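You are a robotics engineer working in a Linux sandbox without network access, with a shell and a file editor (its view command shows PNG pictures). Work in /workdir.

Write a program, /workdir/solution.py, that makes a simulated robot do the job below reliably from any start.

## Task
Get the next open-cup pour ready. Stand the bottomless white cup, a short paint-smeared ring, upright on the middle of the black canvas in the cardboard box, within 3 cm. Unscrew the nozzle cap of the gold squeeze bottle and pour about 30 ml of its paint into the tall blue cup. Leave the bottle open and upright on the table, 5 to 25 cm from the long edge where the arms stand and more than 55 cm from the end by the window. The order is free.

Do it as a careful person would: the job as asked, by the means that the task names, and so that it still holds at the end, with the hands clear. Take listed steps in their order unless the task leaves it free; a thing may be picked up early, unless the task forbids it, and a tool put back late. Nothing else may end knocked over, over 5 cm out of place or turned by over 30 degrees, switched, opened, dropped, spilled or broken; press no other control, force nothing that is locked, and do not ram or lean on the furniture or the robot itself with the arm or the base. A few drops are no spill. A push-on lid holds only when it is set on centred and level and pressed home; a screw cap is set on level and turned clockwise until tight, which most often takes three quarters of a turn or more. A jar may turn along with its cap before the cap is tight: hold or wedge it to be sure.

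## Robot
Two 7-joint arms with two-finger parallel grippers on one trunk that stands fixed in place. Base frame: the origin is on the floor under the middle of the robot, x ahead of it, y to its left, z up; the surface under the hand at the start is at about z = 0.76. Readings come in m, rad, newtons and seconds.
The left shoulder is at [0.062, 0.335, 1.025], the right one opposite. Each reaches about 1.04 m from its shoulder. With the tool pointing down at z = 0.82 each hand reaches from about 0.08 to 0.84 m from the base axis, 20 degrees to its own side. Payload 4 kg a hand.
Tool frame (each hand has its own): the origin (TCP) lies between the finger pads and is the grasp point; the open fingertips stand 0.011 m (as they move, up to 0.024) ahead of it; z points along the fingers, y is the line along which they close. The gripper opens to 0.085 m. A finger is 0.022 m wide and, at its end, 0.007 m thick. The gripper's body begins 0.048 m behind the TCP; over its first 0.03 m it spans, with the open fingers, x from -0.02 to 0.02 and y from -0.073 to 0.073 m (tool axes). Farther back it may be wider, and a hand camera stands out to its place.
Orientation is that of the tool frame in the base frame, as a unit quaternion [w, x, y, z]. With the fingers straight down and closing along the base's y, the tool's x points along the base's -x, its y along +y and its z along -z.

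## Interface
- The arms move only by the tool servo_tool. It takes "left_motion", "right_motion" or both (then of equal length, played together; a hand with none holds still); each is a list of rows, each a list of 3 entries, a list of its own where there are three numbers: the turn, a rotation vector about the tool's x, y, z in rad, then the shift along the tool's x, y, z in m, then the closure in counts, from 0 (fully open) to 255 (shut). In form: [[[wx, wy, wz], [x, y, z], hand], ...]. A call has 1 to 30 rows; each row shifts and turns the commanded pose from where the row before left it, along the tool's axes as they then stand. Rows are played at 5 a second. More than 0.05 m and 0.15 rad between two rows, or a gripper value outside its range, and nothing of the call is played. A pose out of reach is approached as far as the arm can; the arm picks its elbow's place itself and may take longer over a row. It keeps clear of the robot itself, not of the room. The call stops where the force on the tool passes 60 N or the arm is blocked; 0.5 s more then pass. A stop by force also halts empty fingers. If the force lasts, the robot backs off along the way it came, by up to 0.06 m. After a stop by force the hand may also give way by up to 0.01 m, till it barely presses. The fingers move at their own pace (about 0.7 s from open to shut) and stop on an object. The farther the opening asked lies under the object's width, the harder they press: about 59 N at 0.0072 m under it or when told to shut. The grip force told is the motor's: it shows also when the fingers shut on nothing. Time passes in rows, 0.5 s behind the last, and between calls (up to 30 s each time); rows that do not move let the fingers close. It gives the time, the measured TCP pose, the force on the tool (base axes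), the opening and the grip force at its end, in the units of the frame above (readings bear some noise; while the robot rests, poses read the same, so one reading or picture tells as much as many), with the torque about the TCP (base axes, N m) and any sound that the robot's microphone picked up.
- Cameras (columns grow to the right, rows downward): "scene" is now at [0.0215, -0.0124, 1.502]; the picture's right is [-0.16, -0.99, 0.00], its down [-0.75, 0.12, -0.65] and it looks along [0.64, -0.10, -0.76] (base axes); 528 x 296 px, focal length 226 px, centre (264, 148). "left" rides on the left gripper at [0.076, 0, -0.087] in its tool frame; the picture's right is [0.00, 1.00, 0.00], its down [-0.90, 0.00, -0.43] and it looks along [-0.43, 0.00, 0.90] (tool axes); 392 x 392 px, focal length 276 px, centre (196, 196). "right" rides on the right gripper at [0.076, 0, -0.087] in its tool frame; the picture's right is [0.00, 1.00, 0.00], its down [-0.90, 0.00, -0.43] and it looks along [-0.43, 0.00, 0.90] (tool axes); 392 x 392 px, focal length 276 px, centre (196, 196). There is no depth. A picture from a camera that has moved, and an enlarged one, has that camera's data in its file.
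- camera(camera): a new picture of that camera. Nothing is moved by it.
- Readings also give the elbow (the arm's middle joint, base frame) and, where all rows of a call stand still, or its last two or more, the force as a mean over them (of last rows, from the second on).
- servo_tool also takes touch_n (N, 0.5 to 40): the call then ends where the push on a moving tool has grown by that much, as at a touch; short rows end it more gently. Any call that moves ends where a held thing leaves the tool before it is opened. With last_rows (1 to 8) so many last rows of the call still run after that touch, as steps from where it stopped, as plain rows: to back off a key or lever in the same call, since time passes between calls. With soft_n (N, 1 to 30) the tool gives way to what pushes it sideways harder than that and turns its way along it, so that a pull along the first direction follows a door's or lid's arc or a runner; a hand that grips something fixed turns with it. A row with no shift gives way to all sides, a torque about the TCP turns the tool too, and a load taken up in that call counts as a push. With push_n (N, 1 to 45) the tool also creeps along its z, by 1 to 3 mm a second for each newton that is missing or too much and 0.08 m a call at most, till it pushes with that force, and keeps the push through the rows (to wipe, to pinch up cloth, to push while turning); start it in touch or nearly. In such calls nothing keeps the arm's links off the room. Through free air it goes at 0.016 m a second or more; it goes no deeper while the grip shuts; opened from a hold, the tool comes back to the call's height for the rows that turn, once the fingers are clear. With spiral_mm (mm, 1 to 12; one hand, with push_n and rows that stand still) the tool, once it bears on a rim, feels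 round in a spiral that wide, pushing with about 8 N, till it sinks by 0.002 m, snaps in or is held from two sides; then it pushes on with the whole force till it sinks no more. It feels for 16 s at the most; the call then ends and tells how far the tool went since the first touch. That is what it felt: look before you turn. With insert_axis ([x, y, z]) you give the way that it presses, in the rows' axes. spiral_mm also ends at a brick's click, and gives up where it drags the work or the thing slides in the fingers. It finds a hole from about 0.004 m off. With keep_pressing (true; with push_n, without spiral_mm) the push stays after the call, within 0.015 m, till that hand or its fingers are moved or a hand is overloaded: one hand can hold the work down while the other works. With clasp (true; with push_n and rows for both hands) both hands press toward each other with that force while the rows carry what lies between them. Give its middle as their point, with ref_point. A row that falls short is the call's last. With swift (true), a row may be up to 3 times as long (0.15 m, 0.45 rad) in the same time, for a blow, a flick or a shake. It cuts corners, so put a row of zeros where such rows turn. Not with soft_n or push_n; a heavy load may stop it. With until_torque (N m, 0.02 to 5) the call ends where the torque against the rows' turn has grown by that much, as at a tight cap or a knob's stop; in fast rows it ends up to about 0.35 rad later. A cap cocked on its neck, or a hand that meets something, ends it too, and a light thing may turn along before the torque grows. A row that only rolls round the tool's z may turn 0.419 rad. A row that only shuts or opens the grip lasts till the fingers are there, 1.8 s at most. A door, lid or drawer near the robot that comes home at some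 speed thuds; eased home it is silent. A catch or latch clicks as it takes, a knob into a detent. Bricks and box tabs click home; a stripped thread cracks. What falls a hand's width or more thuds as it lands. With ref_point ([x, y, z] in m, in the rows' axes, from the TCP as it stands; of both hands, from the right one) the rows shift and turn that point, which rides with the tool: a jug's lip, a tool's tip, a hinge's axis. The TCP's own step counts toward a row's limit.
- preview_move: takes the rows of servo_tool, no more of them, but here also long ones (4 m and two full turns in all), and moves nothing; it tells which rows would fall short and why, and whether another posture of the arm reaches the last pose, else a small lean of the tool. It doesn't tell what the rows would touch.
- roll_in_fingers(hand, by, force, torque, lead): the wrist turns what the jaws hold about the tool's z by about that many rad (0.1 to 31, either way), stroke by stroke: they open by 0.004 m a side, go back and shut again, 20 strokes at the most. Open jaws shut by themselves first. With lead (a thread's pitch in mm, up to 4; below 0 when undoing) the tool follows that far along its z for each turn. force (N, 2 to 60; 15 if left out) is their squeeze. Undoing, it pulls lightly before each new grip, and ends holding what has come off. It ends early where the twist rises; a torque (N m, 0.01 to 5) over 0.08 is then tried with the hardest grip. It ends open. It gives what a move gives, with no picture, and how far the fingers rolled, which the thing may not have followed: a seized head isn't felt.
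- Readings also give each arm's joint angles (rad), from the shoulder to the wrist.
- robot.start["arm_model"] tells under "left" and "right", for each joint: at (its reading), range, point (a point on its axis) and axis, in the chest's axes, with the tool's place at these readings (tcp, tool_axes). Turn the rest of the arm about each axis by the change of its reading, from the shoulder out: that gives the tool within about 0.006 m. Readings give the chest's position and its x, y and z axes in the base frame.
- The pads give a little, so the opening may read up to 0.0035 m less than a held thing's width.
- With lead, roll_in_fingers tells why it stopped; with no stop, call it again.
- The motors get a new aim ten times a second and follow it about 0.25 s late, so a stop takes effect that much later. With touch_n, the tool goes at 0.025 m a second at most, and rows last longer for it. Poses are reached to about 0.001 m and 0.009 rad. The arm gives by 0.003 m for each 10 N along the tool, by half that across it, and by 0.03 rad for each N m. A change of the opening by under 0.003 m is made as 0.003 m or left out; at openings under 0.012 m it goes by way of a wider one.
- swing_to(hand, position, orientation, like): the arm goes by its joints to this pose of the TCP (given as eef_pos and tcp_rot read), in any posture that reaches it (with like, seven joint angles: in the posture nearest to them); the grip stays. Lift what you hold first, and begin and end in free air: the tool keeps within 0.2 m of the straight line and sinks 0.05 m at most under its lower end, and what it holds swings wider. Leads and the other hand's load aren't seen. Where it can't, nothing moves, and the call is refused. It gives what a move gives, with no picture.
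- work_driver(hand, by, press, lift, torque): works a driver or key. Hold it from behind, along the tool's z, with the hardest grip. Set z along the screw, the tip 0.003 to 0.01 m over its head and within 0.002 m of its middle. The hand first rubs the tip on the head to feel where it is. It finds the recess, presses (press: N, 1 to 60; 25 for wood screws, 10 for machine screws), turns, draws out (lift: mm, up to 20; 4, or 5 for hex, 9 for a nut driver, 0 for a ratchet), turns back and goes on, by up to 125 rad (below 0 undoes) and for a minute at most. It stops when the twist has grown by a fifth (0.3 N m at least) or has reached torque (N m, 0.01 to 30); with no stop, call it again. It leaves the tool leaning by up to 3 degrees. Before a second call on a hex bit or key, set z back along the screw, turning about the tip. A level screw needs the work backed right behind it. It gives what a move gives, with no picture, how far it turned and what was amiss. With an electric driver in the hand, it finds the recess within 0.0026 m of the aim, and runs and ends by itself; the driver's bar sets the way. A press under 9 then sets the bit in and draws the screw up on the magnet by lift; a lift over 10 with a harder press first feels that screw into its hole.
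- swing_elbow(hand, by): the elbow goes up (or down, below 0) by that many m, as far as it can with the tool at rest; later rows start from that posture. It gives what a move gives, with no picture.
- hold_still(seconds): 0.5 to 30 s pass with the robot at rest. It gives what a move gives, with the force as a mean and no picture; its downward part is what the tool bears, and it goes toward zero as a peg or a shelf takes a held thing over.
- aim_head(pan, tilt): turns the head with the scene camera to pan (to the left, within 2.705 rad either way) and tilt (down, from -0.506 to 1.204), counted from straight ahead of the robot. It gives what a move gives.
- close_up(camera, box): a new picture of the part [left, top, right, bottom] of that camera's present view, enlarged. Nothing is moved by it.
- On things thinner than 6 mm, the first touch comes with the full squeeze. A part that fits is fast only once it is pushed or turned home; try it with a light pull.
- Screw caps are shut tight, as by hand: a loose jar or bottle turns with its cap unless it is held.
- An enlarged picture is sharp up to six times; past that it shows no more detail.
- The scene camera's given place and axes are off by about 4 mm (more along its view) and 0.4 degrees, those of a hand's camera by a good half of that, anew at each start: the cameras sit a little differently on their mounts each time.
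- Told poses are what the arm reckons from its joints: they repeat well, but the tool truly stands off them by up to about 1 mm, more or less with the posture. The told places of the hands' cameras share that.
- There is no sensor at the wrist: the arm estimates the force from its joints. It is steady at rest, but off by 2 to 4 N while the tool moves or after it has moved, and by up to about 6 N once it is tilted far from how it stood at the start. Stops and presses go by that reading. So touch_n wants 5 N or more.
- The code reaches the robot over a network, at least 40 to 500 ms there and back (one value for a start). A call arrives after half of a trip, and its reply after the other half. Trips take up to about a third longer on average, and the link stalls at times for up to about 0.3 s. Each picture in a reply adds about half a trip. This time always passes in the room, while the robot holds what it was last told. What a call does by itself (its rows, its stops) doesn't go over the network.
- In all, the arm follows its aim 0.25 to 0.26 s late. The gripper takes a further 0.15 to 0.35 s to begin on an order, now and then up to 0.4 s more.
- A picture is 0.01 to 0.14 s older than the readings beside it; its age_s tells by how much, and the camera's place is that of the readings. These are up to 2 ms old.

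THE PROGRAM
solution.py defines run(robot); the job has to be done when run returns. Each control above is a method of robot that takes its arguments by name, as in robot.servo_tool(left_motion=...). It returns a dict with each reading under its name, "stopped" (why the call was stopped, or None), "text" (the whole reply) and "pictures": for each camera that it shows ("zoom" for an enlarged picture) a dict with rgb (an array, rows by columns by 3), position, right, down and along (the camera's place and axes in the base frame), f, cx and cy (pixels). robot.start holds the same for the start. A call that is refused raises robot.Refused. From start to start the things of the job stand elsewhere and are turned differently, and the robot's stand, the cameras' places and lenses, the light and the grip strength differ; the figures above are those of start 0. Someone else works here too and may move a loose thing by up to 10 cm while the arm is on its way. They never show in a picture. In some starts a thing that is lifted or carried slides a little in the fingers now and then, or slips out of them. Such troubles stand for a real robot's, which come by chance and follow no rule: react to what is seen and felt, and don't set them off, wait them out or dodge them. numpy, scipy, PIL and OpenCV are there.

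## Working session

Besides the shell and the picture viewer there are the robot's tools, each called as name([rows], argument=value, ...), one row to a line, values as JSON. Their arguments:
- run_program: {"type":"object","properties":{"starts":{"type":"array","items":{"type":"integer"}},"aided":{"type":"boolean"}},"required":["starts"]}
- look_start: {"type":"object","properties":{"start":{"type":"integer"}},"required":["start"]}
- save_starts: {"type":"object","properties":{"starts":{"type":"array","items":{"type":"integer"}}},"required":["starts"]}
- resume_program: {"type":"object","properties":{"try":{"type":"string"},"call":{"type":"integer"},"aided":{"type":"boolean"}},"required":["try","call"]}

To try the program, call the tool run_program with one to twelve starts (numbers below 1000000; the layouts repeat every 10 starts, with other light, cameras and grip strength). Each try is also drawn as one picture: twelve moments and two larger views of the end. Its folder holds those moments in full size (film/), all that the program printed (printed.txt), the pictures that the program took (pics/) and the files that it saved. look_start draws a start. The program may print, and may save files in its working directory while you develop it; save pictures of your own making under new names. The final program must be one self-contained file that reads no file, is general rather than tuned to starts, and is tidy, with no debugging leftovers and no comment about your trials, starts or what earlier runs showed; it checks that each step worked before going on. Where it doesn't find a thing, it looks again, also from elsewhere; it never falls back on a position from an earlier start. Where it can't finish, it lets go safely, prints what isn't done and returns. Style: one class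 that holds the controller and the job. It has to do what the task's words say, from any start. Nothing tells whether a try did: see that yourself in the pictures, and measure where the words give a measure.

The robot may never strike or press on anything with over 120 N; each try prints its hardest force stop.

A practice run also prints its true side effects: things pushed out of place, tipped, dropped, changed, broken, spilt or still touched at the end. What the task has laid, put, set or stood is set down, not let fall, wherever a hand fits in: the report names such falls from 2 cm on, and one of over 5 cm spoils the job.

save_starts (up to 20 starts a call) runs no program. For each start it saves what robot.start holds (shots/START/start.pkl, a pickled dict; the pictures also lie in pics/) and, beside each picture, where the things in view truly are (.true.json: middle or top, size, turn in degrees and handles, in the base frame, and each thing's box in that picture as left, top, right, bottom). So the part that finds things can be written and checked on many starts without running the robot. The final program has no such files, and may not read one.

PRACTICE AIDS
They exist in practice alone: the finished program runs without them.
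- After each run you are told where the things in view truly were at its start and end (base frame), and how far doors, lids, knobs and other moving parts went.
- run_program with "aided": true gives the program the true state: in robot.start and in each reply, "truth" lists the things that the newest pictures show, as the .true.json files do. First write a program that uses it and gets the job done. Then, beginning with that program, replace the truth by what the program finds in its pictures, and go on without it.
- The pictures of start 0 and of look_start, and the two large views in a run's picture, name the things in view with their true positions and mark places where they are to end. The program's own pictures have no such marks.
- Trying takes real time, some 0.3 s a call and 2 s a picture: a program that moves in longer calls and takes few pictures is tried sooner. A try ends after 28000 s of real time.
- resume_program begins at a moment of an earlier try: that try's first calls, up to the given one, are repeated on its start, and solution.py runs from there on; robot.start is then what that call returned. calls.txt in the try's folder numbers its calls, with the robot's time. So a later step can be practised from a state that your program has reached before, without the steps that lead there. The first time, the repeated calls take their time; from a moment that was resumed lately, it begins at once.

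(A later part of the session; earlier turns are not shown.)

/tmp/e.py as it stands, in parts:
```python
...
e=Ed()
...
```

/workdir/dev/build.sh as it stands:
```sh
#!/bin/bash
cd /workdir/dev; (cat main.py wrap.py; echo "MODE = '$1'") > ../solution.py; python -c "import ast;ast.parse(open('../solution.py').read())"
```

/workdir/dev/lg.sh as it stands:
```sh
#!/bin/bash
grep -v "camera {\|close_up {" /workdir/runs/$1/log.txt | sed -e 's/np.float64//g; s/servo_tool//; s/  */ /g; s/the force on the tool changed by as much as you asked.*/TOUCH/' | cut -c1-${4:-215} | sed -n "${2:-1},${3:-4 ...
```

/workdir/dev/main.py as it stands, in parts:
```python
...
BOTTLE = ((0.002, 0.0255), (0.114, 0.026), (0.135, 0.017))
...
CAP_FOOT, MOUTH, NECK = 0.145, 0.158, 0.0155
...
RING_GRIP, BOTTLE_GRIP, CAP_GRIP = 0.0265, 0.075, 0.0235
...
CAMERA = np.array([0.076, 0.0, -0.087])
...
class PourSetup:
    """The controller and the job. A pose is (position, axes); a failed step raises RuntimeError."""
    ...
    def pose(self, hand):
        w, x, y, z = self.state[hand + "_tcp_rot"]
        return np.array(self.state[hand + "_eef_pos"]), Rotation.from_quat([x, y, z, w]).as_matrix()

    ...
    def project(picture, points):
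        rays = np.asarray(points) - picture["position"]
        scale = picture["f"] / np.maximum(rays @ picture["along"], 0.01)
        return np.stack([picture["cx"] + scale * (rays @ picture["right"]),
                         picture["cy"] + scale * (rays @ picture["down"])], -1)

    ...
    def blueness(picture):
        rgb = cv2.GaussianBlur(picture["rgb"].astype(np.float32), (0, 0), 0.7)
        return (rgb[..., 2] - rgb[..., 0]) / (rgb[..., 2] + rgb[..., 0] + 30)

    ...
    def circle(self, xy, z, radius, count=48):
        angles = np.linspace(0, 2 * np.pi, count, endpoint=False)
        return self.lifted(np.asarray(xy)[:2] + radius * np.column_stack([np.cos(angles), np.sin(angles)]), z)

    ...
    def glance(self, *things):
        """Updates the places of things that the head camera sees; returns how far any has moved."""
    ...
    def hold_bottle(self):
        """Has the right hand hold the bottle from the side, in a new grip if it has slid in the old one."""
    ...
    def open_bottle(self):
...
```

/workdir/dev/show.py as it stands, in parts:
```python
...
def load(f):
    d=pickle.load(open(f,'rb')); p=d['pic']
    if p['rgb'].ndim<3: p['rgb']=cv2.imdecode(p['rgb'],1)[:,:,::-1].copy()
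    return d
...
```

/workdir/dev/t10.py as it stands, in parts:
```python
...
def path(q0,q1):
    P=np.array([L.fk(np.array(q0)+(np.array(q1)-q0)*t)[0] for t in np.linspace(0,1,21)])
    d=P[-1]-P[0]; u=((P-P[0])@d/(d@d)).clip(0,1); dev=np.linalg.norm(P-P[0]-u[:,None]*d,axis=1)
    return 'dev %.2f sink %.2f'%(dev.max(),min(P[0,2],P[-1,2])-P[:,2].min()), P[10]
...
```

```bash
cd /workdir/dev; grep -n "seat\|MOVED gold" ../runs/017_start75/log.txt | head -8 | cut -c1-160; grep -n "seat\|MOVED gold" ../runs/015_start55/log.txt | head -12 | cut -c1-160; grep -n "seat\|MOVED gold" ../runs/014_start40/log.txt | head -22 | cut -c1-160; cat show.py t9.py
```

```text
76:      MOVED gold paint bottle [0.413, -0.493, 0.839] -> [0.418, -0.495, 0.839] tilt 0
77:      MOVED gold paint bottle nozzle cap [0.413, -0.493, 0.928] -> [0.418, -0.495, 0.929] tilt 0
80:56 94.2 check_seat>look>picture camera {'camera': 'right'}
81:    seat [ 0.1565  1.      0.023  -0.009   0.1121] True
84:      MOVED gold paint bottle [0.418, -0.495, 0.839] -> [0.418, -0.494, 0.869] tilt 0
85:      MOVED gold paint bottle nozzle cap [0.418, -0.495, 0.929] -> [0.418, -0.494, 0.958] tilt 0
88:      MOVED gold paint bottle [0.418, -0.494, 0.869] -> [0.35, -0.249, 0.871] tilt 1
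89:      MOVED gold paint bottle nozzle cap [0.418, -0.495, 0.959] -> [0.351, -0.25, 0.96] tilt 1
35:      MOVED gold paint bottle [0.413, -0.493, 0.839] -> [0.41, -0.49, 0.839] tilt 0
36:      MOVED gold paint bottle nozzle cap [0.413, -0.493, 0.928] -> [0.409, -0.49, 0.929] tilt 0
39:24 44.5 check_seat>look>picture camera {'camera': 'right'}
40:    seat [ 0.1802  1.     -0.005   0.003   0.1162] True
45:      MOVED gold paint bottle [0.41, -0.491, 0.839] -> [0.37, -0.242, 0.839] tilt 0
46:      MOVED gold paint bottle nozzle cap [0.41, -0.491, 0.929] -> [0.37, -0.242, 0.929] tilt 0
49:30 53.3 check_seat>look>picture camera {'camera': 'right'}
50:    seat [ 0.2285  1.      0.025  -0.0045  0.1166] True
61:      MOVED gold paint bottle [0.37, -0.242, 0.839] -> [0.366, -0.24, 0.839] tilt 0
62:      MOVED gold paint bottle nozzle cap [0.37, -0.242, 0.928] -> [0.366, -0.24, 0.929] tilt 0
65:41 65.7 check_seat>look>picture camera {'camera': 'right'}
66:    seat [ 0.2287  1.     -0.004   0.0015  0.1393] True
37:24 56.9 check_seat>look>picture camera {'camera': 'right'}
38:    seat [ 0.2252  1.     -0.004  -0.      0.1345] True
45:      MOVED gold paint bottle nozzle cap [0.437, -0.162, 0.929] -> [0.438, -0.162, 0.937] tilt 1
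47:      MOVED gold paint bottle nozzle cap [0.438, -0.162, 0.937] -> [0.438, -0.162, 0.975] tilt 1
52:      MOVED gold paint bottle nozzle cap [0.438, -0.162, 0.974] -> [0.336, 0.16, 0.973] tilt 0
54:      MOVED gold paint bottle nozzle cap [0.336, 0.16, 0.973] -> [0.337, 0.161, 0.818] tilt 1
56:      MOVED gold paint bottle nozzle cap [0.337, 0.161, 0.818] -> [0.337, 0.16, 0.783] tilt 1
60:39 121.7 check_seat>look>picture camera {'camera': 'right'}
61:    seat [ 0.2194  0.     -0.003  -0.0015  0.1254] False
62:40 121.7 check_seat>look>picture camera {'camera': 'right'}
63:    seat [ 0.2195  0.     -0.003  -0.      0.1242] False
71:      MOVED gold paint bottle [0.438, -0.163, 0.839] -> [0.437, -0.162, 0.851] tilt 0
73:      MOVED gold paint bottle [0.437, -0.162, 0.851] -> [0.437, -0.162, 0.955] tilt 0
75:      MOVED gold paint bottle [0.437, -0.162, 0.955] -> [0.325, 0.01, 0.953] tilt 0
78:49 149.2 check_seat>look>picture camera {'camera': 'right'}
79:    seat [ 0.2178  0.      0.015  -0.      0.1179] False
83:      MOVED gold paint bottle [0.325, 0.01, 0.953] -> [0.325, 0.008, 0.973] tilt 0
85:      MOVED gold paint bottle [0.325, 0.008, 0.973] -> [0.368, 0.017, 0.924] tilt 50
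87:54 156.3 check_seat>look>picture camera {'camera': 'right'}
88:    seat [0.215  0.     0.016  0.003  0.1207] False
89:      MOVED gold paint bottle [0.368, 0.017, 0.924] -> [0.325, 0.005, 0.974] tilt 1
97:61 175.5 check_seat>look>picture camera {'camera': 'right'}
import sys,pickle,cv2,numpy as np
def load(f):
    d=pickle.load(open(f,'rb')); p=d['pic']
    if p['rgb'].ndim<3: p['rgb']=cv2.imdecode(p['rgb'],1)[:,:,::-1].copy()
    return d
if __name__=='__main__':
    a=sys.argv[1].split(':'); cols=int(a[0]); W=int(a[1]) if len(a)>1 else 528
    ims=[]
    for f in sys.argv[2:]:
        im=load(f)['pic']['rgb'][:,:,::-1]; s=W/im.shape[1]; im=cv2.resize(im,None,fx=s,fy=s,interpolation=cv2.INTER_CUBIC).copy()
        cv2.putText(im,'/'.join(f.split('/')[-2:]),(3,14),0,0.45,(0,0,255),1); ims.append(im)
    H=max(i.shape[0] for i in ims); rows=(len(ims)+cols-1)//cols
    M=np.zeros((rows*H,cols*W,3),np.uint8)
    for k,i in enumerate(ims): M[k//cols*H:k//cols*H+i.shape[0],k%cols*W:k%cols*W+i.shape[1]]=i[:,:W]
    cv2.imwrite('/tmp/m.png',M)
import sys,glob,numpy as np,time,main
from show import load
from main import *
np.set_printoptions(precision=1,suppress=True,linewidth=200)
class R: start=None
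j=PourSetup(R); rows=[]
if len(sys.argv)>2: main.NECK=float(sys.argv[2])
for f in sorted(glob.glob(f'../runs/{sys.argv[1]}_start*/p[0-9]*.pkl')):
    d=load(f)
    if 'check_seat' not in d['who']: continue
    j.state=d['s']; j.look=lambda c:d['pic']; t=d['truth']['gold paint bottle']; pos,ax=j.pose('right')
    loc=ax.T@(np.array(t['centre'])-pos); cap=d['truth']['gold paint bottle nozzle cap']; capped=np.linalg.norm(np.subtract(cap['centre'],t['centre']))<0.092
    try: j.check_seat()
    except RuntimeError as e: print(f,e)
    s=j.last_share; rows.append([s[0]*100,1000*s[2],1000*(0.004-loc[0]),1000*s[3],1000*loc[2],0,j.capped,capped,100*(s[0]-s[4])]); r=rows[-1]
    if abs(r[1]-r[2])>5 or abs(r[3]-r[4])>8 or j.capped!=capped or r[2]>8: print(f[8:],np.array(r,float))
rows=np.array(rows,float)
for c in (0,1):
    r=rows[rows[:,7]==c]; print('capped',c,len(r),'score',r[:,0].min(),r[:,0].mean().round(1),'slide err',(r[:,1]-r[:,2]).mean().round(1),(r[:,1]-r[:,2]).std().round(1),'ahead err',(r[:,3]-r[:,4]).mean().round(1),(r[:,3]-r[:,4]).std().round(1),'neck',r[:,8].min().round(),r[:,8].max().round())
```

```bash
cd /workdir/dev; ./lg.sh 017_start75 42 66 200; python show.py 4:392 ../runs/017_start75/p0{49,51,56}.pkl ../runs/015_start55/p030.pkl 2>&1 | tail -1; ls ../runs/017_start75/p0[45]*; python t9.py 017 0.0155; python t9.py 016 0.0155;  python t9.py 015 0.0155
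```

```text
41 73.1 place_ring>move left [0.5873, 0.0789, 1.1204] q [ 0.41 0.14 -0.03 1.8 0.01 0.35 -0. ] el 1.4407 F [-1.9, 1.1, 1.3] op 0.0853 0.2 
 canvas [ 0.861 -0.052] [ 0.5155 42. ] err [-6. 1.]
43 82.3 hold_bottle>park>swing swing_to left [0.3805, 0.4598, 1.1497] q [-0.96 0.33 0.07 1.55 2.38 -1.9 -0.9 ] el 1.4229 F [0.7, 2.1, 1.2] op 0.0853 0.1 
 spot bottle [ 0.4156 -0.4947] [0.82] err [ 2.6217 -1.657 ] true [ 0.413 -0.493 0.839]
 spot bottle [ 0.4131 -0.4922] [0.85] err [0.0967 0.7503] true [ 0.413 -0.493 0.839]
 spot cup [ 0.3592 -0.1101] [0.91] err [ 0.238 -0.08 ] true [ 0.359 -0.11 0.815]
 choose take the bottle [((0.046), 0.002)] 65 of 13
47 84.3 open_bottle>hold_bottle>grip right [0.4199, -0.48, 1.15] q [-1.11 0.69 -0.09 1.57 2.09 -2.05 -0.78] el 1.35 F [1.2, 1.1, 5.1] op 0.0753 0.1 
48 86.1 open_bottle>hold_bottle>move right [0.3662, -0.5925, 1.035] q [-1.52 1.05 -0.5 1.36 2.43 -1.89 -0.82] el 1.2348 F [0.2, -0.8, 4.5] op 0.0753 0.1 
49 87.9 open_bottle>hold_bottle>move right [0.3672, -0.5915, 0.8351] q [-1.47 1.43 -0.42 1.23 2.58 -1.77 -0.6 ] el 1.086 F [1.1, 0.6, 2.6] op 0.0753 0.0 
 spot bottle [ 0.4187 -0.4924] [0.76] err [5.7368 0.6305] true [ 0.413 -0.493 0.839]
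51 89.3 open_bottle>hold_bottle>move right [0.3938, -0.5461, 0.8352] q [-1.42 1.4 -0.42 1.37 2.54 -1.64 -0.56] el 1.1 F [2.7, -1.1, 5.6] op 0.0753 0.0 
 spot bottle [ 0.4175 -0.4943] [0.74] err [ 4.4931 -1.3385] true [ 0.413 -0.493 0.839]
53 91.5 hold_bottle>take_bottle>move right [0.4175, -0.495, 0.8349] q [-1.38 1.38 -0.45 1.52 2.5 -1.48 -0.5 ] el 1.1081 F [1.0, 0.9, 3.3] op 0.0753 0.1 
 MOVED gold paint bottle [0.413, -0.493, 0.839] -> [0.418, -0.495, 0.839] tilt 0
 MOVED gold paint bottle nozzle cap [0.413, -0.493, 0.928] -> [0.418, -0.495, 0.929] tilt 0
54 93.4 take_bottle>take>grip right [0.4175, -0.4952, 0.8351] q [-1.38 1.38 -0.45 1.52 2.5 -1.48 -0.5 ] el 1.1081 F [0.7, 0.8, 3.4] op 0.0499 52.7 
55 94.2 take_bottle>take>grip right [0.4174, -0.4952, 0.8351] q [-1.38 1.38 -0.45 1.52 2.5 -1.48 -0.5 ] el 1.1081 F [0.6, 0.8, 3.3] op 0.0499 52.9 
 seat [ 0.1565 1. 0.023 -0.009 0.1121] True
 spot cup [ 0.3629 -0.113 ] [0.88] err [ 3.871 -2.9506] true [ 0.359 -0.11 0.815]
 MOVED gold paint bottle [0.418, -0.495, 0.839] -> [0.418, -0.494, 0.869] tilt 0
 MOVED gold paint bottle nozzle cap [0.418, -0.495, 0.929] -> [0.418, -0.494, 0.958] tilt 0
58 97.0 stand_bottle>carry_bottle>move right [0.4173, -0.495, 0.8645] q [-1.4 1.32 -0.48 1.57 2.48 -1.49 -0.53] el 1.133 F [1.8, 0.3, 4.0] op 0.0499 52.8 
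59 97.8 stand_bottle>carry_bottle>move right [0.4173, -0.4952, 0.8655] q [-1.4 1.32 -0.48 1.57 2.48 -1.49 -0.53] el 1.1339 F [2.4, -0.1, 3.3] op 0.0499 52.9 
 MOVED gold paint bottle [0.418, -0.494, 0.869] -> [0.35, -0.249, 0.871] tilt 1
FileNotFoundError: [Errno 2] No such file or directory: '../runs/017_start75/p049.pkl'
../runs/017_start75/p040.pkl
../runs/017_start75/p042.pkl
../runs/017_start75/p044.pkl
../runs/017_start75/p045.pkl
../runs/017_start75/p046.pkl
../runs/017_start75/p050.pkl
../runs/017_start75/p052.pkl
../runs/017_start75/p056.pkl
../runs/017_start75/p057.pkl
017_start71/p055.pkl [18.3 -5.   0.1  1.5  0.4  0.   1.   1.   6.5]
017_start71/p061.pkl [20.3 -6.   0.3  1.5  0.5  0.   1.   1.   7.4]
017_start71/p069.pkl [20.7 -7.  -0.4 -1.5 -2.5  0.   1.   1.   7.6]
017_start74/p055.pkl [20.8 -6.   0.2 -4.5 -0.2  0.   1.   1.   8.2]
017_start74/p061.pkl [20.2 -7.  -0.3 -4.5 -0.1  0.   1.   1.   7.1]
017_start74/p069.pkl [21.3 -7.   0.1 -6.  -0.8  0.   1.   1.   8.5]
017_start74/p084.pkl [19.9 -6.   0.  -4.5 -1.1  0.   0.   0.   3.2]
017_start74/p085.pkl [19.8 -6.   0.  -4.5 -1.1  0.   0.   0.   3.5]
017_start74/p093.pkl [18.6 -7.   0.1 -3.  -1.5  0.   0.   0.   3.3]
017_start74/p098.pkl [18.7 -6.   0.6 -1.5 -1.4  0.   0.   0.   5.9]
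017_start74/p158.pkl [18.2 -6.   0.5 -3.  -1.3  0.   0.   0.   2.5]
017_start74/p165.pkl [18.3 -8.   0.2 -3.  -0.7  0.   0.   0.   3.8]
017_start75/p056.pkl [15.7 23.   0.1 -9.   0.4  0.   1.   1.   4.4]
017_start75/p062.pkl [17.4 -6.   0.2 -1.5  0.9  0.   1.   1.   5. ]
017_start75/p072.pkl [19.1 -9.  -0.3 -0.   0.6  0.   1.   1.   6.8]
017_start75/p101.pkl [21.4 -5.   0.  -1.5  0.9  0.   0.   0.   4.7]
017_start78/p056.pkl [22.1 -6.  -0.  -0.   0.1  0.   1.   1.   8.8]
017_start79/p061.pkl [23.3 -5.   0.5  1.5  0.6  0.   1.   1.   8.3]
capped 0 61 score 18.24539566040039 21.1 slide err -3.0 1.8 ahead err -0.4 2.1 neck 3.0 11.0
capped 1 18 score 15.653221130371094 20.8 slide err -3.8 6.7 ahead err -0.9 3.0 neck 4.0 9.0
016_start60/p024.pkl [20.7 -6.  -0.5 -0.   0.9  0.   1.   1.   7.9]
016_start63/p024.pkl [20.  -7.  -0.4  1.5 -0.7  0.   1.   1.   7.7]
016_start65/p023.pkl [18.  -6.  -0.4 -0.  -3.5  0.   1.   1.   6.2]
016_start65/p037.pkl [21.2 -6.   0.  -0.  -4.8  0.   1.   1.   7.7]
capped 0 36 score 19.428714752197266 21.4 slide err -2.2 1.3 ahead err 1.7 2.5 neck 6.0 11.0
capped 1 10 score 17.973838806152344 21.2 slide err -4.9 1.0 ahead err 3.4 1.8 neck 6.0 10.0
015_start55/p030.pkl [22.8 25.  29.6 -4.5 -1.7  0.   1.   1.  11.2]
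capped 0 36 score 18.04082489013672 21.4 slide err -1.8 1.5 ahead err 1.4 3.0 neck 3.0 11.0
capped 1 14 score 18.019630432128906 22.0 slide err -3.8 1.0 ahead err 2.0 2.5 neck 6.0 11.0
```

```bash
cd /workdir/dev; python show.py 4:392 ../runs/017_start75/p0{50,52,56,62}.pkl ../runs/015_start55/p030.pkl ../runs/017_start74/p{084,098,165}.pkl
```

```text
(no output)
```

View /tmp/m.png

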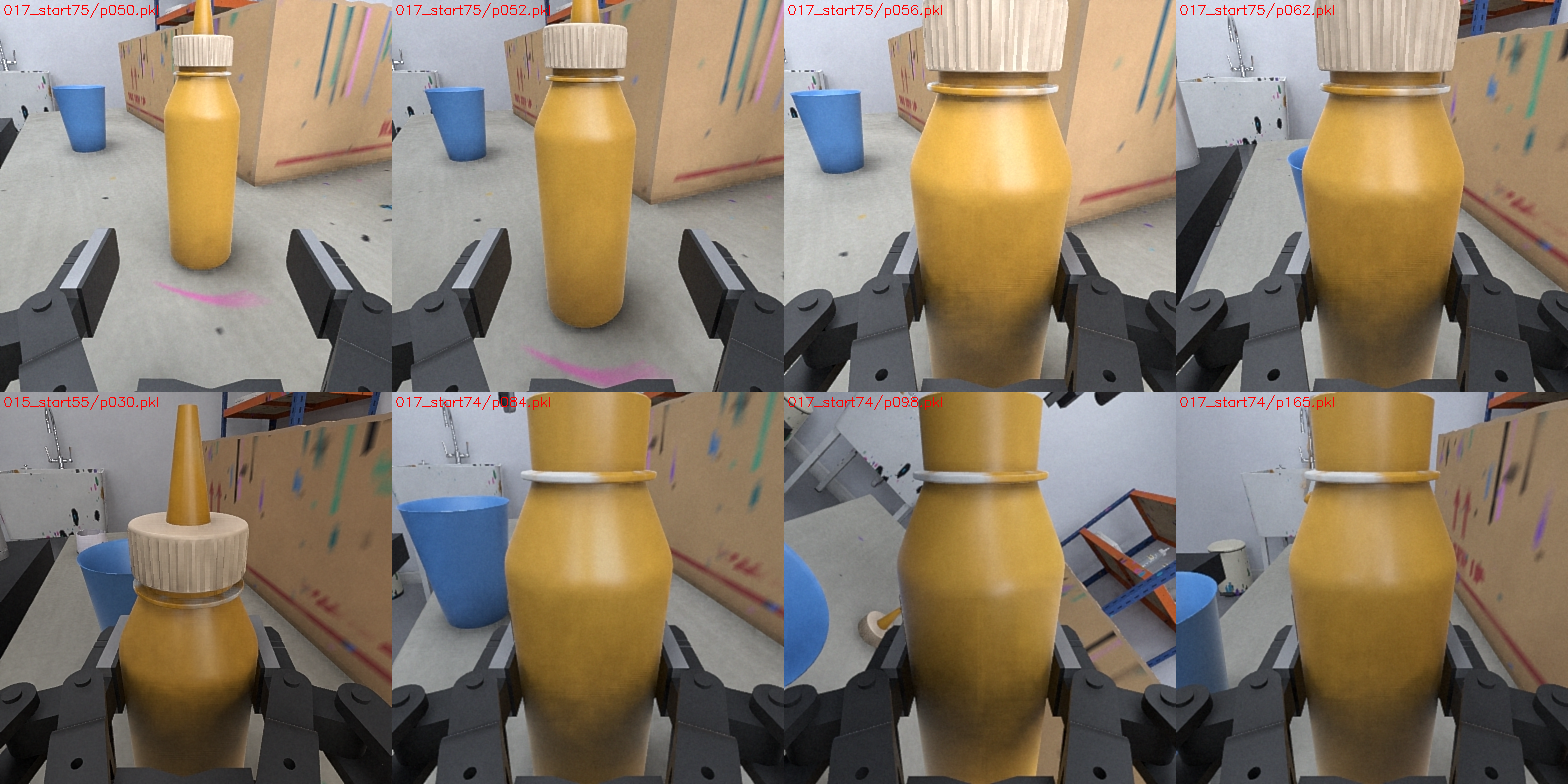

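```bash
cd /workdir/dev; cat > /tmp/d.py <<'E'
import sys; sys.path.insert(0,'/workdir/dev')
import numpy as np, cv2
from show import load
from main import *
np.set_printoptions(precision=2,suppress=True,linewidth=220)
class R: start=None
j=PourSetup(R)
ims=[]
for f,hyps in (('../runs/017_start75/p056.pkl',((0.023,-0.009),(-0.005,0))),('../runs/017_start74/p165.pkl',((-0.008,-0.003),(0,0))),('../runs/015_start55/p030.pkl',((0.025,-0.0045),(0.03,-0.002)))):
    d=load(f); j.state=d['s']; p=d['pic']; pos,ax=j.pose('right'); gold=-j.blueness(p)
    im=cv2.resize(cv2.cvtColor((gold*300).clip(0,255).astype(np.uint8),cv2.COLOR_GRAY2BGR),None,fx=1.4,fy=1.4)
    for (slide,ahead),c in zip(hyps,((0,0,255),(0,255,0))):
        heights=np.linspace(0.1,0.158,25); radii=np.interp(heights,*zip(*BOTTLE,(CAP_FOOT,NECK)))
        turned=radii/(ahead-CAMERA[2]); y,z=radii*np.sqrt(1-turned**2),-radii*turned
        for s in (1,-1):
            px=j.project(p,pos+np.column_stack([heights-BOTTLE_GRIP-slide,s*y,z+ahead])@ax.T)*1.4
            for q in px: cv2.circle(im,tuple(int(v) for v in q),2,c,-1)
    ims.append(im)
cv2.imwrite('/tmp/m.png',np.hstack(ims))
E
python /tmp/d.py
```

```text
(no output)
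```

View /tmp/m.png

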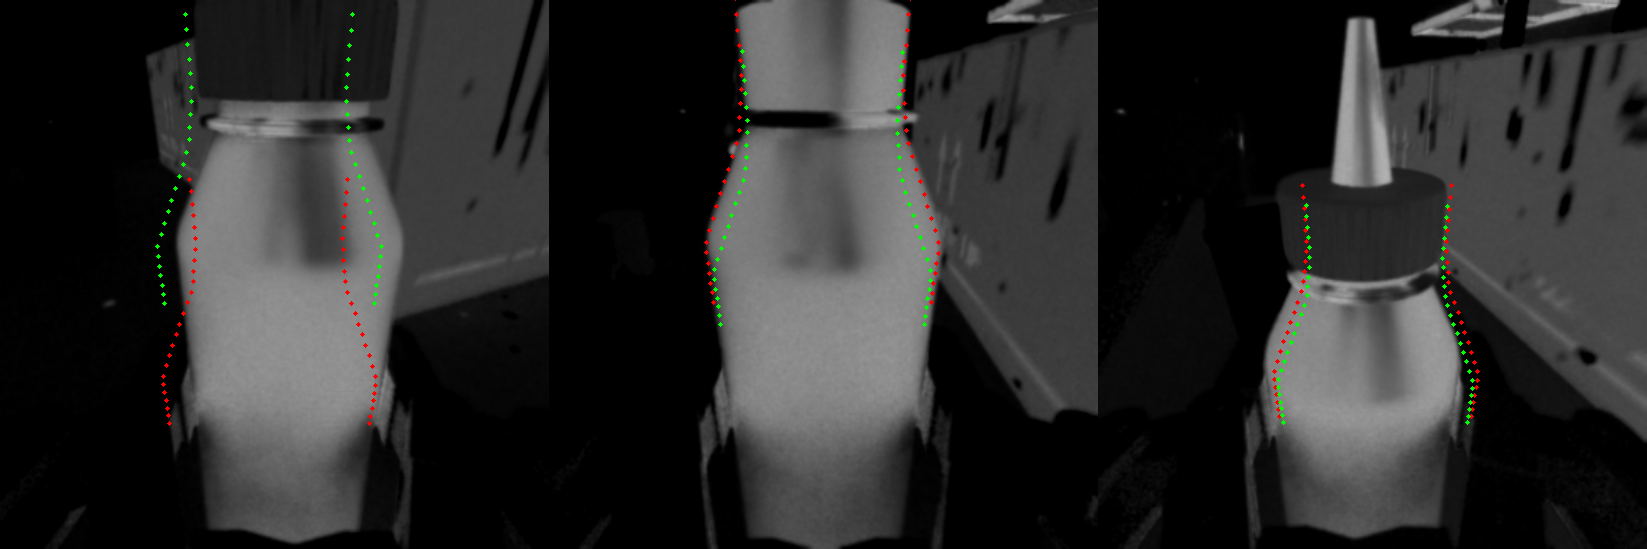

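```bash
cd /workdir/dev; ./e <<'E'
e.rep('np.arange(-0.004, 0.0041, 0.001), np.arange(-0.015, 0.0151, 0.0015)', 'np.arange(-0.008, 0.0081, 0.001), np.arange(-0.015, 0.0151, 0.0015)')
e.rep('BOTTLE = ((0.002, 0.0255), (0.114, 0.026), (0.135, 0.017))', 'BOTTLE = ((0.002, 0.0255), (0.117, 0.026), (0.138, 0.017))')
E
for r in 017 016 015 014 012; do ( time python t9.py $r 0.0155 ) 2>&1 | grep -v "^$\|user\|sys"; done
```

```text
017_start74/p084.pkl [20.9 -6.   0.  -1.5 -1.1  0.   0.   0.   4.9]
017_start74/p085.pkl [20.8 -6.   0.  -1.5 -1.1  0.   0.   0.   4.6]
017_start74/p093.pkl [19.2 -6.   0.1 -1.5 -1.5  0.   0.   0.   4.6]
017_start74/p098.pkl [20.2 -6.   0.6 -0.  -1.4  0.   0.   0.   8. ]
017_start74/p158.pkl [19.3 -6.   0.5 -1.5 -1.3  0.   0.   0.   4.7]
017_start74/p165.pkl [20.5 -6.   0.2 -3.  -0.7  0.   0.   0.   5.8]
017_start75/p056.pkl [15.9 -5.   0.1  1.5  0.4  0.   1.   1.   3.7]
017_start75/p062.pkl [19.3 -5.   0.2  1.5  0.9  0.   1.   1.   5.5]
017_start75/p101.pkl [22.6 -5.   0.  -1.5  0.9  0.   0.   0.   6.3]
capped 0 61 score 19.2022762298584 22.6 slide err -1.4 2.3 ahead err 0.6 1.6 neck 5.0 13.0
capped 1 18 score 15.926107406616211 21.0 slide err -2.6 1.4 ahead err -0.2 2.2 neck 4.0 9.0
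real	0m33.548s
capped 0 36 score 20.863727569580078 22.9 slide err -0.9 1.1 ahead err 2.7 2.4 neck 8.0 13.0
capped 1 10 score 18.206485748291016 21.4 slide err -1.9 1.0 ahead err 3.5 1.7 neck 6.0 9.0
real	0m19.530s
015_start55/p030.pkl [22.8 28.  29.6 -4.5 -1.7  0.   1.   1.  10.3]
capped 0 36 score 20.135990142822266 22.7 slide err 0.4 1.4 ahead err 1.9 2.7 neck 4.0 11.0
capped 1 14 score 18.050935745239258 22.0 slide err -0.8 1.2 ahead err 1.8 2.6 neck 6.0 10.0
real	0m21.108s
014_start40/p049.pkl [22.3 18.  18.6 -0.  -4.   0.   0.   0.  11. ]
014_start40/p054.pkl [22.3 19.  18.3  3.  -3.3  0.   0.   0.  10.2]
014_start40/p061.pkl [22.2 18.  18.4  3.  -3.3  0.   0.   0.  10.3]
014_start40/p066.pkl [22.4 18.  18.4  1.5 -3.4  0.   0.   0.  10.5]
capped 0 29 score 20.217344284057617 22.9 slide err -0.3 0.9 ahead err 3.4 2.0 neck 6.0 12.0
capped 1 4 score 21.229917526245117 22.4 slide err -1.3 1.0 ahead err 2.2 2.4 neck 7.0 9.0
real	0m13.879s
012_start32/p084.pkl [21.8 22.  24.9  1.5  1.   0.   0.   0.  10.3]
012_start32/p089.pkl [18.8 25.  27.  -0.  -0.2  0.   0.   0.   6.8]
012_start32/p094.pkl [21.4 24.  27.2 -9.  -1.4  0.   0.   0.   8.8]
012_start32/p099.pkl [21.4 24.  28.  -9.  -1.7  0.   0.   0.   9.4]
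012_start35/p115.pkl [22.1 27.  27.6  1.5  0.2  0.   0.   0.  10. ]
012_start35/p120.pkl [18.7 28.  28.7  1.5  0.4  0.   0.   0.   7.7]
012_start35/p127.pkl [22.1 27.  27.9  1.5  0.9  0.   0.   0.   9.8]
012_start35/p132.pkl [23.2 29.  29.9 -7.5 -5.1  0.   0.   0.  10.4]
012_start36/p082.pkl [23.6  0.   0.4  3.  -5.1  0.   1.   1.   8.1]
012_start36/p113.pkl [22.3  2.   0.9  4.5 -4.8  0.   0.   0.  10.4]
012_start36/p118.pkl [24.7  2.   1.5  3.  -5.1  0.   0.   0.   9.4]
capped 0 69 score 18.73659896850586 22.9 slide err -0.3 2.0 ahead err 0.5 4.1 neck 6.0 12.0
capped 1 18 score 18.900901794433594 21.9 slide err -0.3 2.5 ahead err 2.0 3.3 neck 5.0 9.0
real	0m38.208s
```

```bash
cd /workdir/dev; ./e <<'E'
e.rep('''            return
        self.hold_bottle()
        self.glance("cup")
        heading, sign''', '''            return
        self.open_bottle()
        self.glance("cup")
        heading, sign''')
e.rep('''            if abs(self.slide) > 0.012:
                raise RuntimeError("the bottle has slid in the fingers")''', '''            if self.capped or abs(self.slide) > 0.012:
                raise RuntimeError("the bottle has slid in the fingers, or its mouth is not seen")''')
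E
./build.sh pour
```

```text
(no output)
```

run_program(starts=[92,93,94,95,96,97,98,99,85,87,50,52], aided=true)

```text
start 92: the program ran to its end; ended at 256 s after 157 calls; force stops 0; side effects: none; picture: runs/019_start92/film.png
truly, at the start (base frame, m): bottomless plastic cup middle [0.467, 0.422, 0.779], turned -177.0 degrees; wet black canvas middle [0.917, -0.003, 0.827], turned -48.0 degrees; gold paint bottle middle [0.458, -0.101, 0.839], turned 74.0 degrees; blue rinsing cup middle [0.322, 0.12, 0.815], turned -85.0 degrees; table front edge top [0.405, -0.2, 0.76], turned -90.0 degrees; gold paint bottle nozzle cap middle [0.458, -0.101, 0.928], turned 74.0 degrees
truly, at the end (base frame, m): bottomless plastic cup middle [0.921, -0.001, 0.868], turned -158.0 degrees; wet black canvas middle [0.918, -0.003, 0.827], turned -48.0 degrees; gold paint bottle middle [0.454, 0.083, 0.839], turned 84.0 degrees; blue rinsing cup middle [0.322, 0.12, 0.815], turned -85.0 degrees; table front edge top [0.405, -0.2, 0.76], turned -90.0 degrees; black paint bottle nozzle cap middle [0.7, -0.457, 0.978], turned -105.0 degrees; black paint bottle middle [0.7, -0.457, 0.864], turned -105.0 degrees; gold paint bottle nozzle cap middle [0.414, 0.279, 0.783], turned 33.0 degrees
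truly, parts that move: paint spinner turns from 0 (shut) to 360 (open) degrees: -0 at the start, -0 to -0 on the way, 0 at the end
The blue cup holds about 28 ml.
The job is done.

start 93: the program ran to its end; ended at 255 s after 158 calls; force stops 0; side effects: none; picture: runs/019_start93/film.png
truly, at the start (base frame, m): bottomless plastic cup middle [0.384, 0.336, 0.779], turned 76.0 degrees; wet black canvas middle [0.918, 0.047, 0.827], turned -48.0 degrees; gold paint bottle middle [0.362, -0.232, 0.839], turned 98.0 degrees; blue rinsing cup middle [0.388, 0.067, 0.815], turned 172.0 degrees; table front edge top [0.405, -0.15, 0.76], turned -90.0 degrees; gold paint bottle nozzle cap middle [0.362, -0.232, 0.928], turned 98.0 degrees; black paint bottle nozzle cap middle [0.661, -0.45, 0.978], turned -105.0 degrees
truly, at the end (base frame, m): bottomless plastic cup middle [0.916, 0.053, 0.868], turned 118.0 degrees; wet black canvas middle [0.918, 0.047, 0.827], turned -48.0 degrees; gold paint bottle middle [0.428, -0.211, 0.839], turned 106.0 degrees; blue rinsing cup middle [0.388, 0.067, 0.815], turned 172.0 degrees; table front edge top [0.405, -0.15, 0.76], turned -90.0 degrees; black paint bottle nozzle cap middle [0.661, -0.45, 0.978], turned -105.0 degrees; black paint bottle middle [0.661, -0.45, 0.864], turned -105.0 degrees; white mixing cup middle [0.65, -0.61, 0.808], turned -90.0 degrees
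truly, parts that move: paint spinner turns from 0 (shut) to 360 (open) degrees: -0 at the start, -0.4 to -0 on the way, -0.4 at the end
The blue cup holds about 29 ml.
The job is done.

start 94: the program ran to its end; ended at 298 s after 179 calls; force stops 0; side effects: none; picture: runs/019_start94/film.png
truly, at the start (base frame, m): bottomless plastic cup middle [0.554, 0.163, 0.779], turned -152.0 degrees; wet black canvas middle [0.967, -0.003, 0.827], turned -48.0 degrees; gold paint bottle middle [0.404, -0.318, 0.839], turned -131.0 degrees; blue rinsing cup middle [0.38, -0.013, 0.815], turned -179.0 degrees; table front edge top [0.455, -0.2, 0.76], turned -90.0 degrees; gold paint bottle nozzle cap middle [0.404, -0.318, 0.928], turned -131.0 degrees
truly, at the end (base frame, m): bottomless plastic cup middle [0.96, -0.003, 0.868], turned 178.0 degrees; wet black canvas middle [0.968, -0.003, 0.827], turned -48.0 degrees; gold paint bottle middle [0.479, -0.109, 0.839], turned -130.0 degrees; blue rinsing cup middle [0.38, -0.013, 0.815], turned -179.0 degrees; table front edge top [0.455, -0.2, 0.76], turned -90.0 degrees; black paint bottle nozzle cap middle [0.75, -0.448, 0.978], turned -105.0 degrees; black paint bottle middle [0.75, -0.448, 0.864], turned -105.0 degrees
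truly, parts that move: paint spinner turns from 0 (shut) to 360 (open) degrees: -0 at the start, -0 to 0.1 on the way, 0 at the end
The blue cup holds about 32 ml.
The job is done.

start 95: the program ran to its end; ended at 343 s after 189 calls; force stops 0; side effects: none; picture: runs/019_start95/film.png
truly, at the start (base frame, m): bottomless plastic cup middle [0.288, 0.269, 0.779], turned -170.0 degrees; wet black canvas middle [0.867, -0.053, 0.827], turned -48.0 degrees; gold paint bottle middle [0.413, -0.493, 0.839], turned 146.0 degrees; blue rinsing cup middle [0.359, -0.11, 0.815], turned -48.0 degrees; table front edge top [0.355, -0.25, 0.76], turned -90.0 degrees; gold paint bottle nozzle cap middle [0.413, -0.493, 0.928], turned 146.0 degrees; black paint bottle nozzle cap middle [0.692, -0.55, 0.978], turned -105.0 degrees; black paint bottle middle [0.692, -0.55, 0.864], turned -105.0 degrees; cardboard splash box middle [0.847, -0.025, 0.871], turned -90.0 degrees; paint spinner middle [0.85, -0.05, 0.795], turned to -0.0 degrees (shut 0.0, open 360.0); white mixing cup middle [0.6, -0.71, 0.808], turned -90.0 degrees
truly, at the end (base frame, m): bottomless plastic cup middle [0.871, -0.053, 0.868], turned -101.0 degrees; wet black canvas middle [0.868, -0.053, 0.827], turned -48.0 degrees; gold paint bottle middle [0.376, -0.231, 0.839], turned 170.0 degrees; blue rinsing cup middle [0.359, -0.11, 0.815], turned -48.0 degrees; table front edge top [0.355, -0.25, 0.76], turned -90.0 degrees; black paint bottle nozzle cap middle [0.692, -0.55, 0.978], turned -105.0 degrees; black paint bottle middle [0.692, -0.55, 0.864], turned -105.0 degrees
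truly, parts that move: paint spinner turns from 0 (shut) to 360 (open) degrees: -0 at the start, -0.3 to -0 on the way, -0.2 at the end
place_ring: the ring is no longer where it was
The blue cup holds about 31 ml.
The job is done.

start 96: the program ran to its end; ended at 253 s after 162 calls; force stops 0; side effects: none; picture: runs/019_start96/film.png
truly, at the start (base frame, m): bottomless plastic cup middle [0.449, 0.114, 0.779], turned -105.0 degrees; wet black canvas middle [0.868, 0.047, 0.827], turned -48.0 degrees; gold paint bottle middle [0.341, -0.166, 0.839], turned 20.0 degrees; blue rinsing cup middle [0.261, 0.194, 0.815], turned 112.0 degrees; table front edge top [0.355, -0.15, 0.76], turned -90.0 degrees; gold paint bottle nozzle cap middle [0.341, -0.166, 0.928], turned 20.0 degrees; black paint bottle nozzle cap middle [0.65, -0.494, 0.978], turned -105.0 degrees
truly, at the end (base frame, m): bottomless plastic cup middle [0.866, 0.051, 0.868], turned -147.0 degrees; wet black canvas middle [0.867, 0.046, 0.827], turned -50.0 degrees; gold paint bottle middle [0.405, 0.204, 0.839], turned 30.0 degrees; blue rinsing cup middle [0.261, 0.194, 0.815], turned 112.0 degrees; table front edge top [0.355, -0.15, 0.76], turned -90.0 degrees; black paint bottle nozzle cap middle [0.65, -0.494, 0.978], turned -105.0 degrees; black paint bottle middle [0.65, -0.494, 0.864], turned -105.0 degrees; gold paint bottle nozzle cap middle [0.366, 0.4, 0.783], turned -30.0 degrees; white mixing cup middle [0.6, -0.61, 0.808], turned -90.0 degrees
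truly, parts that move: paint spinner turns from 0 (shut) to 360 (open) degrees: -0 at the start, -2.4 to -0 on the way, -2.4 at the end
The blue cup holds about 29 ml.
The job is done.

start 97: the program ran to its end; ended at 282 s after 164 calls; force stops 0; side effects: none; picture: runs/019_start97/film.png
truly, at the start (base frame, m): bottomless plastic cup middle [0.311, 0.228, 0.779], turned 114.0 degrees; wet black canvas middle [0.918, 0.047, 0.827], turned -48.0 degrees; gold paint bottle middle [0.503, 0.001, 0.839], turned 133.0 degrees; blue rinsing cup middle [0.33, 0.336, 0.815], turned 85.0 degrees; table front edge top [0.405, -0.15, 0.76], turned -90.0 degrees; gold paint bottle nozzle cap middle [0.503, 0.001, 0.928], turned 133.0 degrees
truly, at the end (base frame, m): bottomless plastic cup middle [0.916, 0.048, 0.868], turned 26.0 degrees; wet black canvas middle [0.918, 0.047, 0.827], turned -48.0 degrees; gold paint bottle middle [0.46, 0.275, 0.839], turned 164.0 degrees; blue rinsing cup middle [0.33, 0.336, 0.815], turned 85.0 degrees; table front edge top [0.405, -0.15, 0.76], turned -90.0 degrees; black paint bottle nozzle cap middle [0.7, -0.36, 0.978], turned -105.0 degrees; black paint bottle middle [0.7, -0.36, 0.864], turned -105.0 degrees; white mixing cup middle [0.65, -0.61, 0.808], turned -90.0 degrees
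truly, parts that move: paint spinner turns from 0 (shut) to 360 (open) degrees: -0 at the start, -0.2 to 0.1 on the way, 0.1 at the end
The blue cup holds about 30 ml.
The job is done.

start 98: the program ran to its end; ended at 297 s after 153 calls; force stops 0; side effects: none; picture: runs/019_start98/film.png
truly, at the start (base frame, m): bottomless plastic cup middle [0.406, 0.308, 0.779], turned 42.0 degrees; wet black canvas middle [0.867, -0.003, 0.827], turned -48.0 degrees; gold paint bottle middle [0.356, -0.217, 0.839], turned 89.0 degrees; blue rinsing cup middle [0.315, -0.016, 0.815], turned 110.0 degrees; table front edge top [0.355, -0.2, 0.76], turned -90.0 degrees; gold paint bottle nozzle cap middle [0.356, -0.217, 0.928], turned 89.0 degrees; black paint bottle nozzle cap middle [0.65, -0.531, 0.978], turned -105.0 degrees
truly, at the end (base frame, m): bottomless plastic cup middle [0.869, -0.004, 0.868], turned 80.0 degrees; wet black canvas middle [0.868, -0.003, 0.827], turned -48.0 degrees; gold paint bottle middle [0.375, -0.123, 0.839], turned 104.0 degrees; blue rinsing cup middle [0.315, -0.016, 0.815], turned 110.0 degrees; table front edge top [0.355, -0.2, 0.76], turned -90.0 degrees; black paint bottle nozzle cap middle [0.65, -0.531, 0.978], turned -105.0 degrees; black paint bottle middle [0.65, -0.531, 0.864], turned -105.0 degrees; white mixing cup middle [0.6, -0.66, 0.808], turned -90.0 degrees
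truly, parts that move: paint spinner turns from 0 (shut) to 360 (open) degrees: -0 at the start, -0.3 to -0 on the way, -0.3 at the end
The blue cup holds about 36 ml.
The job is done.

start 99: the program ran to its end; ended at 311 s after 176 calls; force stops 0; side effects: none; picture: runs/019_start99/film.png
truly, at the start (base frame, m): bottomless plastic cup middle [0.463, 0.165, 0.779], turned 156.0 degrees; wet black canvas middle [0.868, 0.047, 0.827], turned -48.0 degrees; gold paint bottle middle [0.33, -0.369, 0.839], turned 70.0 degrees; blue rinsing cup middle [0.456, -0.128, 0.815], turned -1.0 degrees; table front edge top [0.355, -0.15, 0.76], turned -90.0 degrees; gold paint bottle nozzle cap middle [0.33, -0.369, 0.928], turned 70.0 degrees; black paint bottle nozzle cap middle [0.562, -0.45, 0.978], turned -105.0 degrees; cardboard splash box middle [0.847, 0.075, 0.871], turned -90.0 degrees; black paint bottle middle [0.562, -0.45, 0.864], turned -105.0 degrees; paint spinner middle [0.85, 0.05, 0.795], turned to -0.0 degrees (shut 0.0, open 360.0)
truly, at the end (base frame, m): bottomless plastic cup middle [0.863, 0.049, 0.868], turned 116.0 degrees; wet black canvas middle [0.867, 0.047, 0.827], turned -48.0 degrees; gold paint bottle middle [0.317, -0.151, 0.839], turned 79.0 degrees; blue rinsing cup middle [0.456, -0.128, 0.815], turned -1.0 degrees; table front edge top [0.355, -0.15, 0.76], turned -90.0 degrees; black paint bottle nozzle cap middle [0.562, -0.45, 0.978], turned -105.0 degrees; black paint bottle middle [0.562, -0.45, 0.864], turned -105.0 degrees; white mixing cup middle [0.6, -0.61, 0.808], turned -90.0 degrees; turquoise paint bottle nozzle cap middle [0.802, -0.51, 0.928], turned -102.0 degrees
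truly, parts that move: paint spinner turns from 0 (shut) to 360 (open) degrees: -0 at the start, -0 to 0.2 on the way, 0 at the end
The blue cup holds about 30 ml.
The job is done.

start 85: the program ran to its end; ended at 282 s after 193 calls; force stops 0; side effects: none; picture: runs/019_start85/film.png
truly, at the start (base frame, m): bottomless plastic cup middle [0.288, 0.269, 0.779], turned -170.0 degrees; wet black canvas middle [0.867, -0.053, 0.827], turned -48.0 degrees; gold paint bottle middle [0.413, -0.493, 0.839], turned 146.0 degrees; blue rinsing cup middle [0.359, -0.11, 0.815], turned -48.0 degrees; table front edge top [0.355, -0.25, 0.76], turned -90.0 degrees; gold paint bottle nozzle cap middle [0.413, -0.493, 0.928], turned 146.0 degrees; black paint bottle nozzle cap middle [0.692, -0.55, 0.978], turned -105.0 degrees
truly, at the end (base frame, m): bottomless plastic cup middle [0.866, -0.053, 0.868], turned -98.0 degrees; wet black canvas middle [0.867, -0.053, 0.827], turned -48.0 degrees; gold paint bottle middle [0.375, -0.221, 0.839], turned 166.0 degrees; blue rinsing cup middle [0.359, -0.11, 0.815], turned -48.0 degrees; table front edge top [0.355, -0.25, 0.76], turned -90.0 degrees; black paint bottle nozzle cap middle [0.692, -0.55, 0.978], turned -105.0 degrees; black paint bottle middle [0.692, -0.55, 0.864], turned -105.0 degrees
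truly, parts that move: paint spinner turns from 0 (shut) to 360 (open) degrees: -0 at the start, -0.2 to -0 on the way, -0.2 at the end
The blue cup holds about 31 ml.
The job is done.

start 87: the program ran to its end; ended at 272 s after 165 calls; force stops 0; side effects: none; picture: runs/019_start87/film.png
truly, at the start (base frame, m): bottomless plastic cup middle [0.311, 0.228, 0.779], turned 114.0 degrees; wet black canvas middle [0.918, 0.047, 0.827], turned -48.0 degrees; gold paint bottle middle [0.503, 0.001, 0.839], turned 133.0 degrees; blue rinsing cup middle [0.33, 0.336, 0.815], turned 85.0 degrees; table front edge top [0.405, -0.15, 0.76], turned -90.0 degrees; gold paint bottle nozzle cap middle [0.503, 0.001, 0.928], turned 133.0 degrees; black paint bottle nozzle cap middle [0.7, -0.36, 0.978], turned -105.0 degrees; black paint bottle middle [0.7, -0.36, 0.864], turned -105.0 degrees
truly, at the end (base frame, m): bottomless plastic cup middle [0.921, 0.046, 0.868], turned 26.0 degrees; wet black canvas middle [0.917, 0.046, 0.827], turned -48.0 degrees; gold paint bottle middle [0.456, 0.289, 0.839], turned 164.0 degrees; blue rinsing cup middle [0.33, 0.336, 0.815], turned 85.0 degrees; table front edge top [0.405, -0.15, 0.76], turned -90.0 degrees; black paint bottle nozzle cap middle [0.7, -0.36, 0.978], turned -105.0 degrees; black paint bottle middle [0.7, -0.36, 0.864], turned -105.0 degrees; white mixing cup middle [0.65, -0.61, 0.808], turned -90.0 degrees
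truly, parts that move: paint spinner turns from 0 (shut) to 360 (open) degrees: -0 at the start, -0.6 to -0 on the way, -0.6 at the end
The blue cup holds about 31 ml.
The job is done.

start 50: the program ran to its end; ended at 299 s after 186 calls; force stops 0; side effects: none; picture: runs/019_start50/film.png
truly, at the start (base frame, m): bottomless plastic cup middle [0.386, 0.329, 0.779], turned -85.0 degrees; wet black canvas middle [0.918, 0.047, 0.827], turned -48.0 degrees; gold paint bottle middle [0.437, -0.163, 0.839], turned 25.0 degrees; blue rinsing cup middle [0.44, 0.029, 0.815], turned -139.0 degrees; table front edge top [0.405, -0.15, 0.76], turned -90.0 degrees; gold paint bottle nozzle cap middle [0.437, -0.163, 0.928], turned 25.0 degrees; black paint bottle nozzle cap middle [0.7, -0.502, 0.978], turned -105.0 degrees
truly, at the end (base frame, m): bottomless plastic cup middle [0.914, 0.048, 0.868], turned -34.0 degrees; wet black canvas middle [0.917, 0.047, 0.827], turned -48.0 degrees; gold paint bottle middle [0.427, -0.086, 0.839], turned 37.0 degrees; blue rinsing cup middle [0.44, 0.029, 0.815], turned -139.0 degrees; table front edge top [0.405, -0.15, 0.76], turned -90.0 degrees; black paint bottle nozzle cap middle [0.7, -0.502, 0.978], turned -105.0 degrees; black paint bottle middle [0.7, -0.502, 0.864], turned -105.0 degrees; white mixing cup middle [0.65, -0.61, 0.808], turned -90.0 degrees
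truly, parts that move: paint spinner turns from 0 (shut) to 360 (open) degrees: -0 at the start, -0.5 to -0 on the way, -0.5 at the end
place_ring: the ring slipped out of the fingers
The blue cup holds about 30 ml.
The job is done.

start 52: the program ran to its end; ended at 244 s after 156 calls; force stops 0; side effects: none; picture: runs/019_start52/film.png
truly, at the start (base frame, m): bottomless plastic cup middle [0.467, 0.422, 0.779], turned -177.0 degrees; wet black canvas middle [0.917, -0.003, 0.827], turned -48.0 degrees; gold paint bottle middle [0.458, -0.101, 0.839], turned 74.0 degrees; blue rinsing cup middle [0.322, 0.12, 0.815], turned -85.0 degrees; table front edge top [0.405, -0.2, 0.76], turned -90.0 degrees; gold paint bottle nozzle cap middle [0.458, -0.101, 0.928], turned 74.0 degrees
truly, at the end (base frame, m): bottomless plastic cup middle [0.92, -0.006, 0.868], turned -158.0 degrees; wet black canvas middle [0.917, -0.004, 0.827], turned -48.0 degrees; gold paint bottle middle [0.456, 0.097, 0.839], turned 77.0 degrees; blue rinsing cup middle [0.322, 0.12, 0.815], turned -85.0 degrees; table front edge top [0.405, -0.2, 0.76], turned -90.0 degrees; black paint bottle nozzle cap middle [0.7, -0.457, 0.978], turned -105.0 degrees; black paint bottle middle [0.7, -0.457, 0.864], turned -105.0 degrees; gold paint bottle nozzle cap middle [0.415, 0.279, 0.783], turned 33.0 degrees
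truly, parts that move: paint spinner turns from 0 (shut) to 360 (open) degrees: -0 at the start, -0.5 to -0 on the way, -0.5 at the end
The blue cup holds about 29 ml.
The job is done.
```

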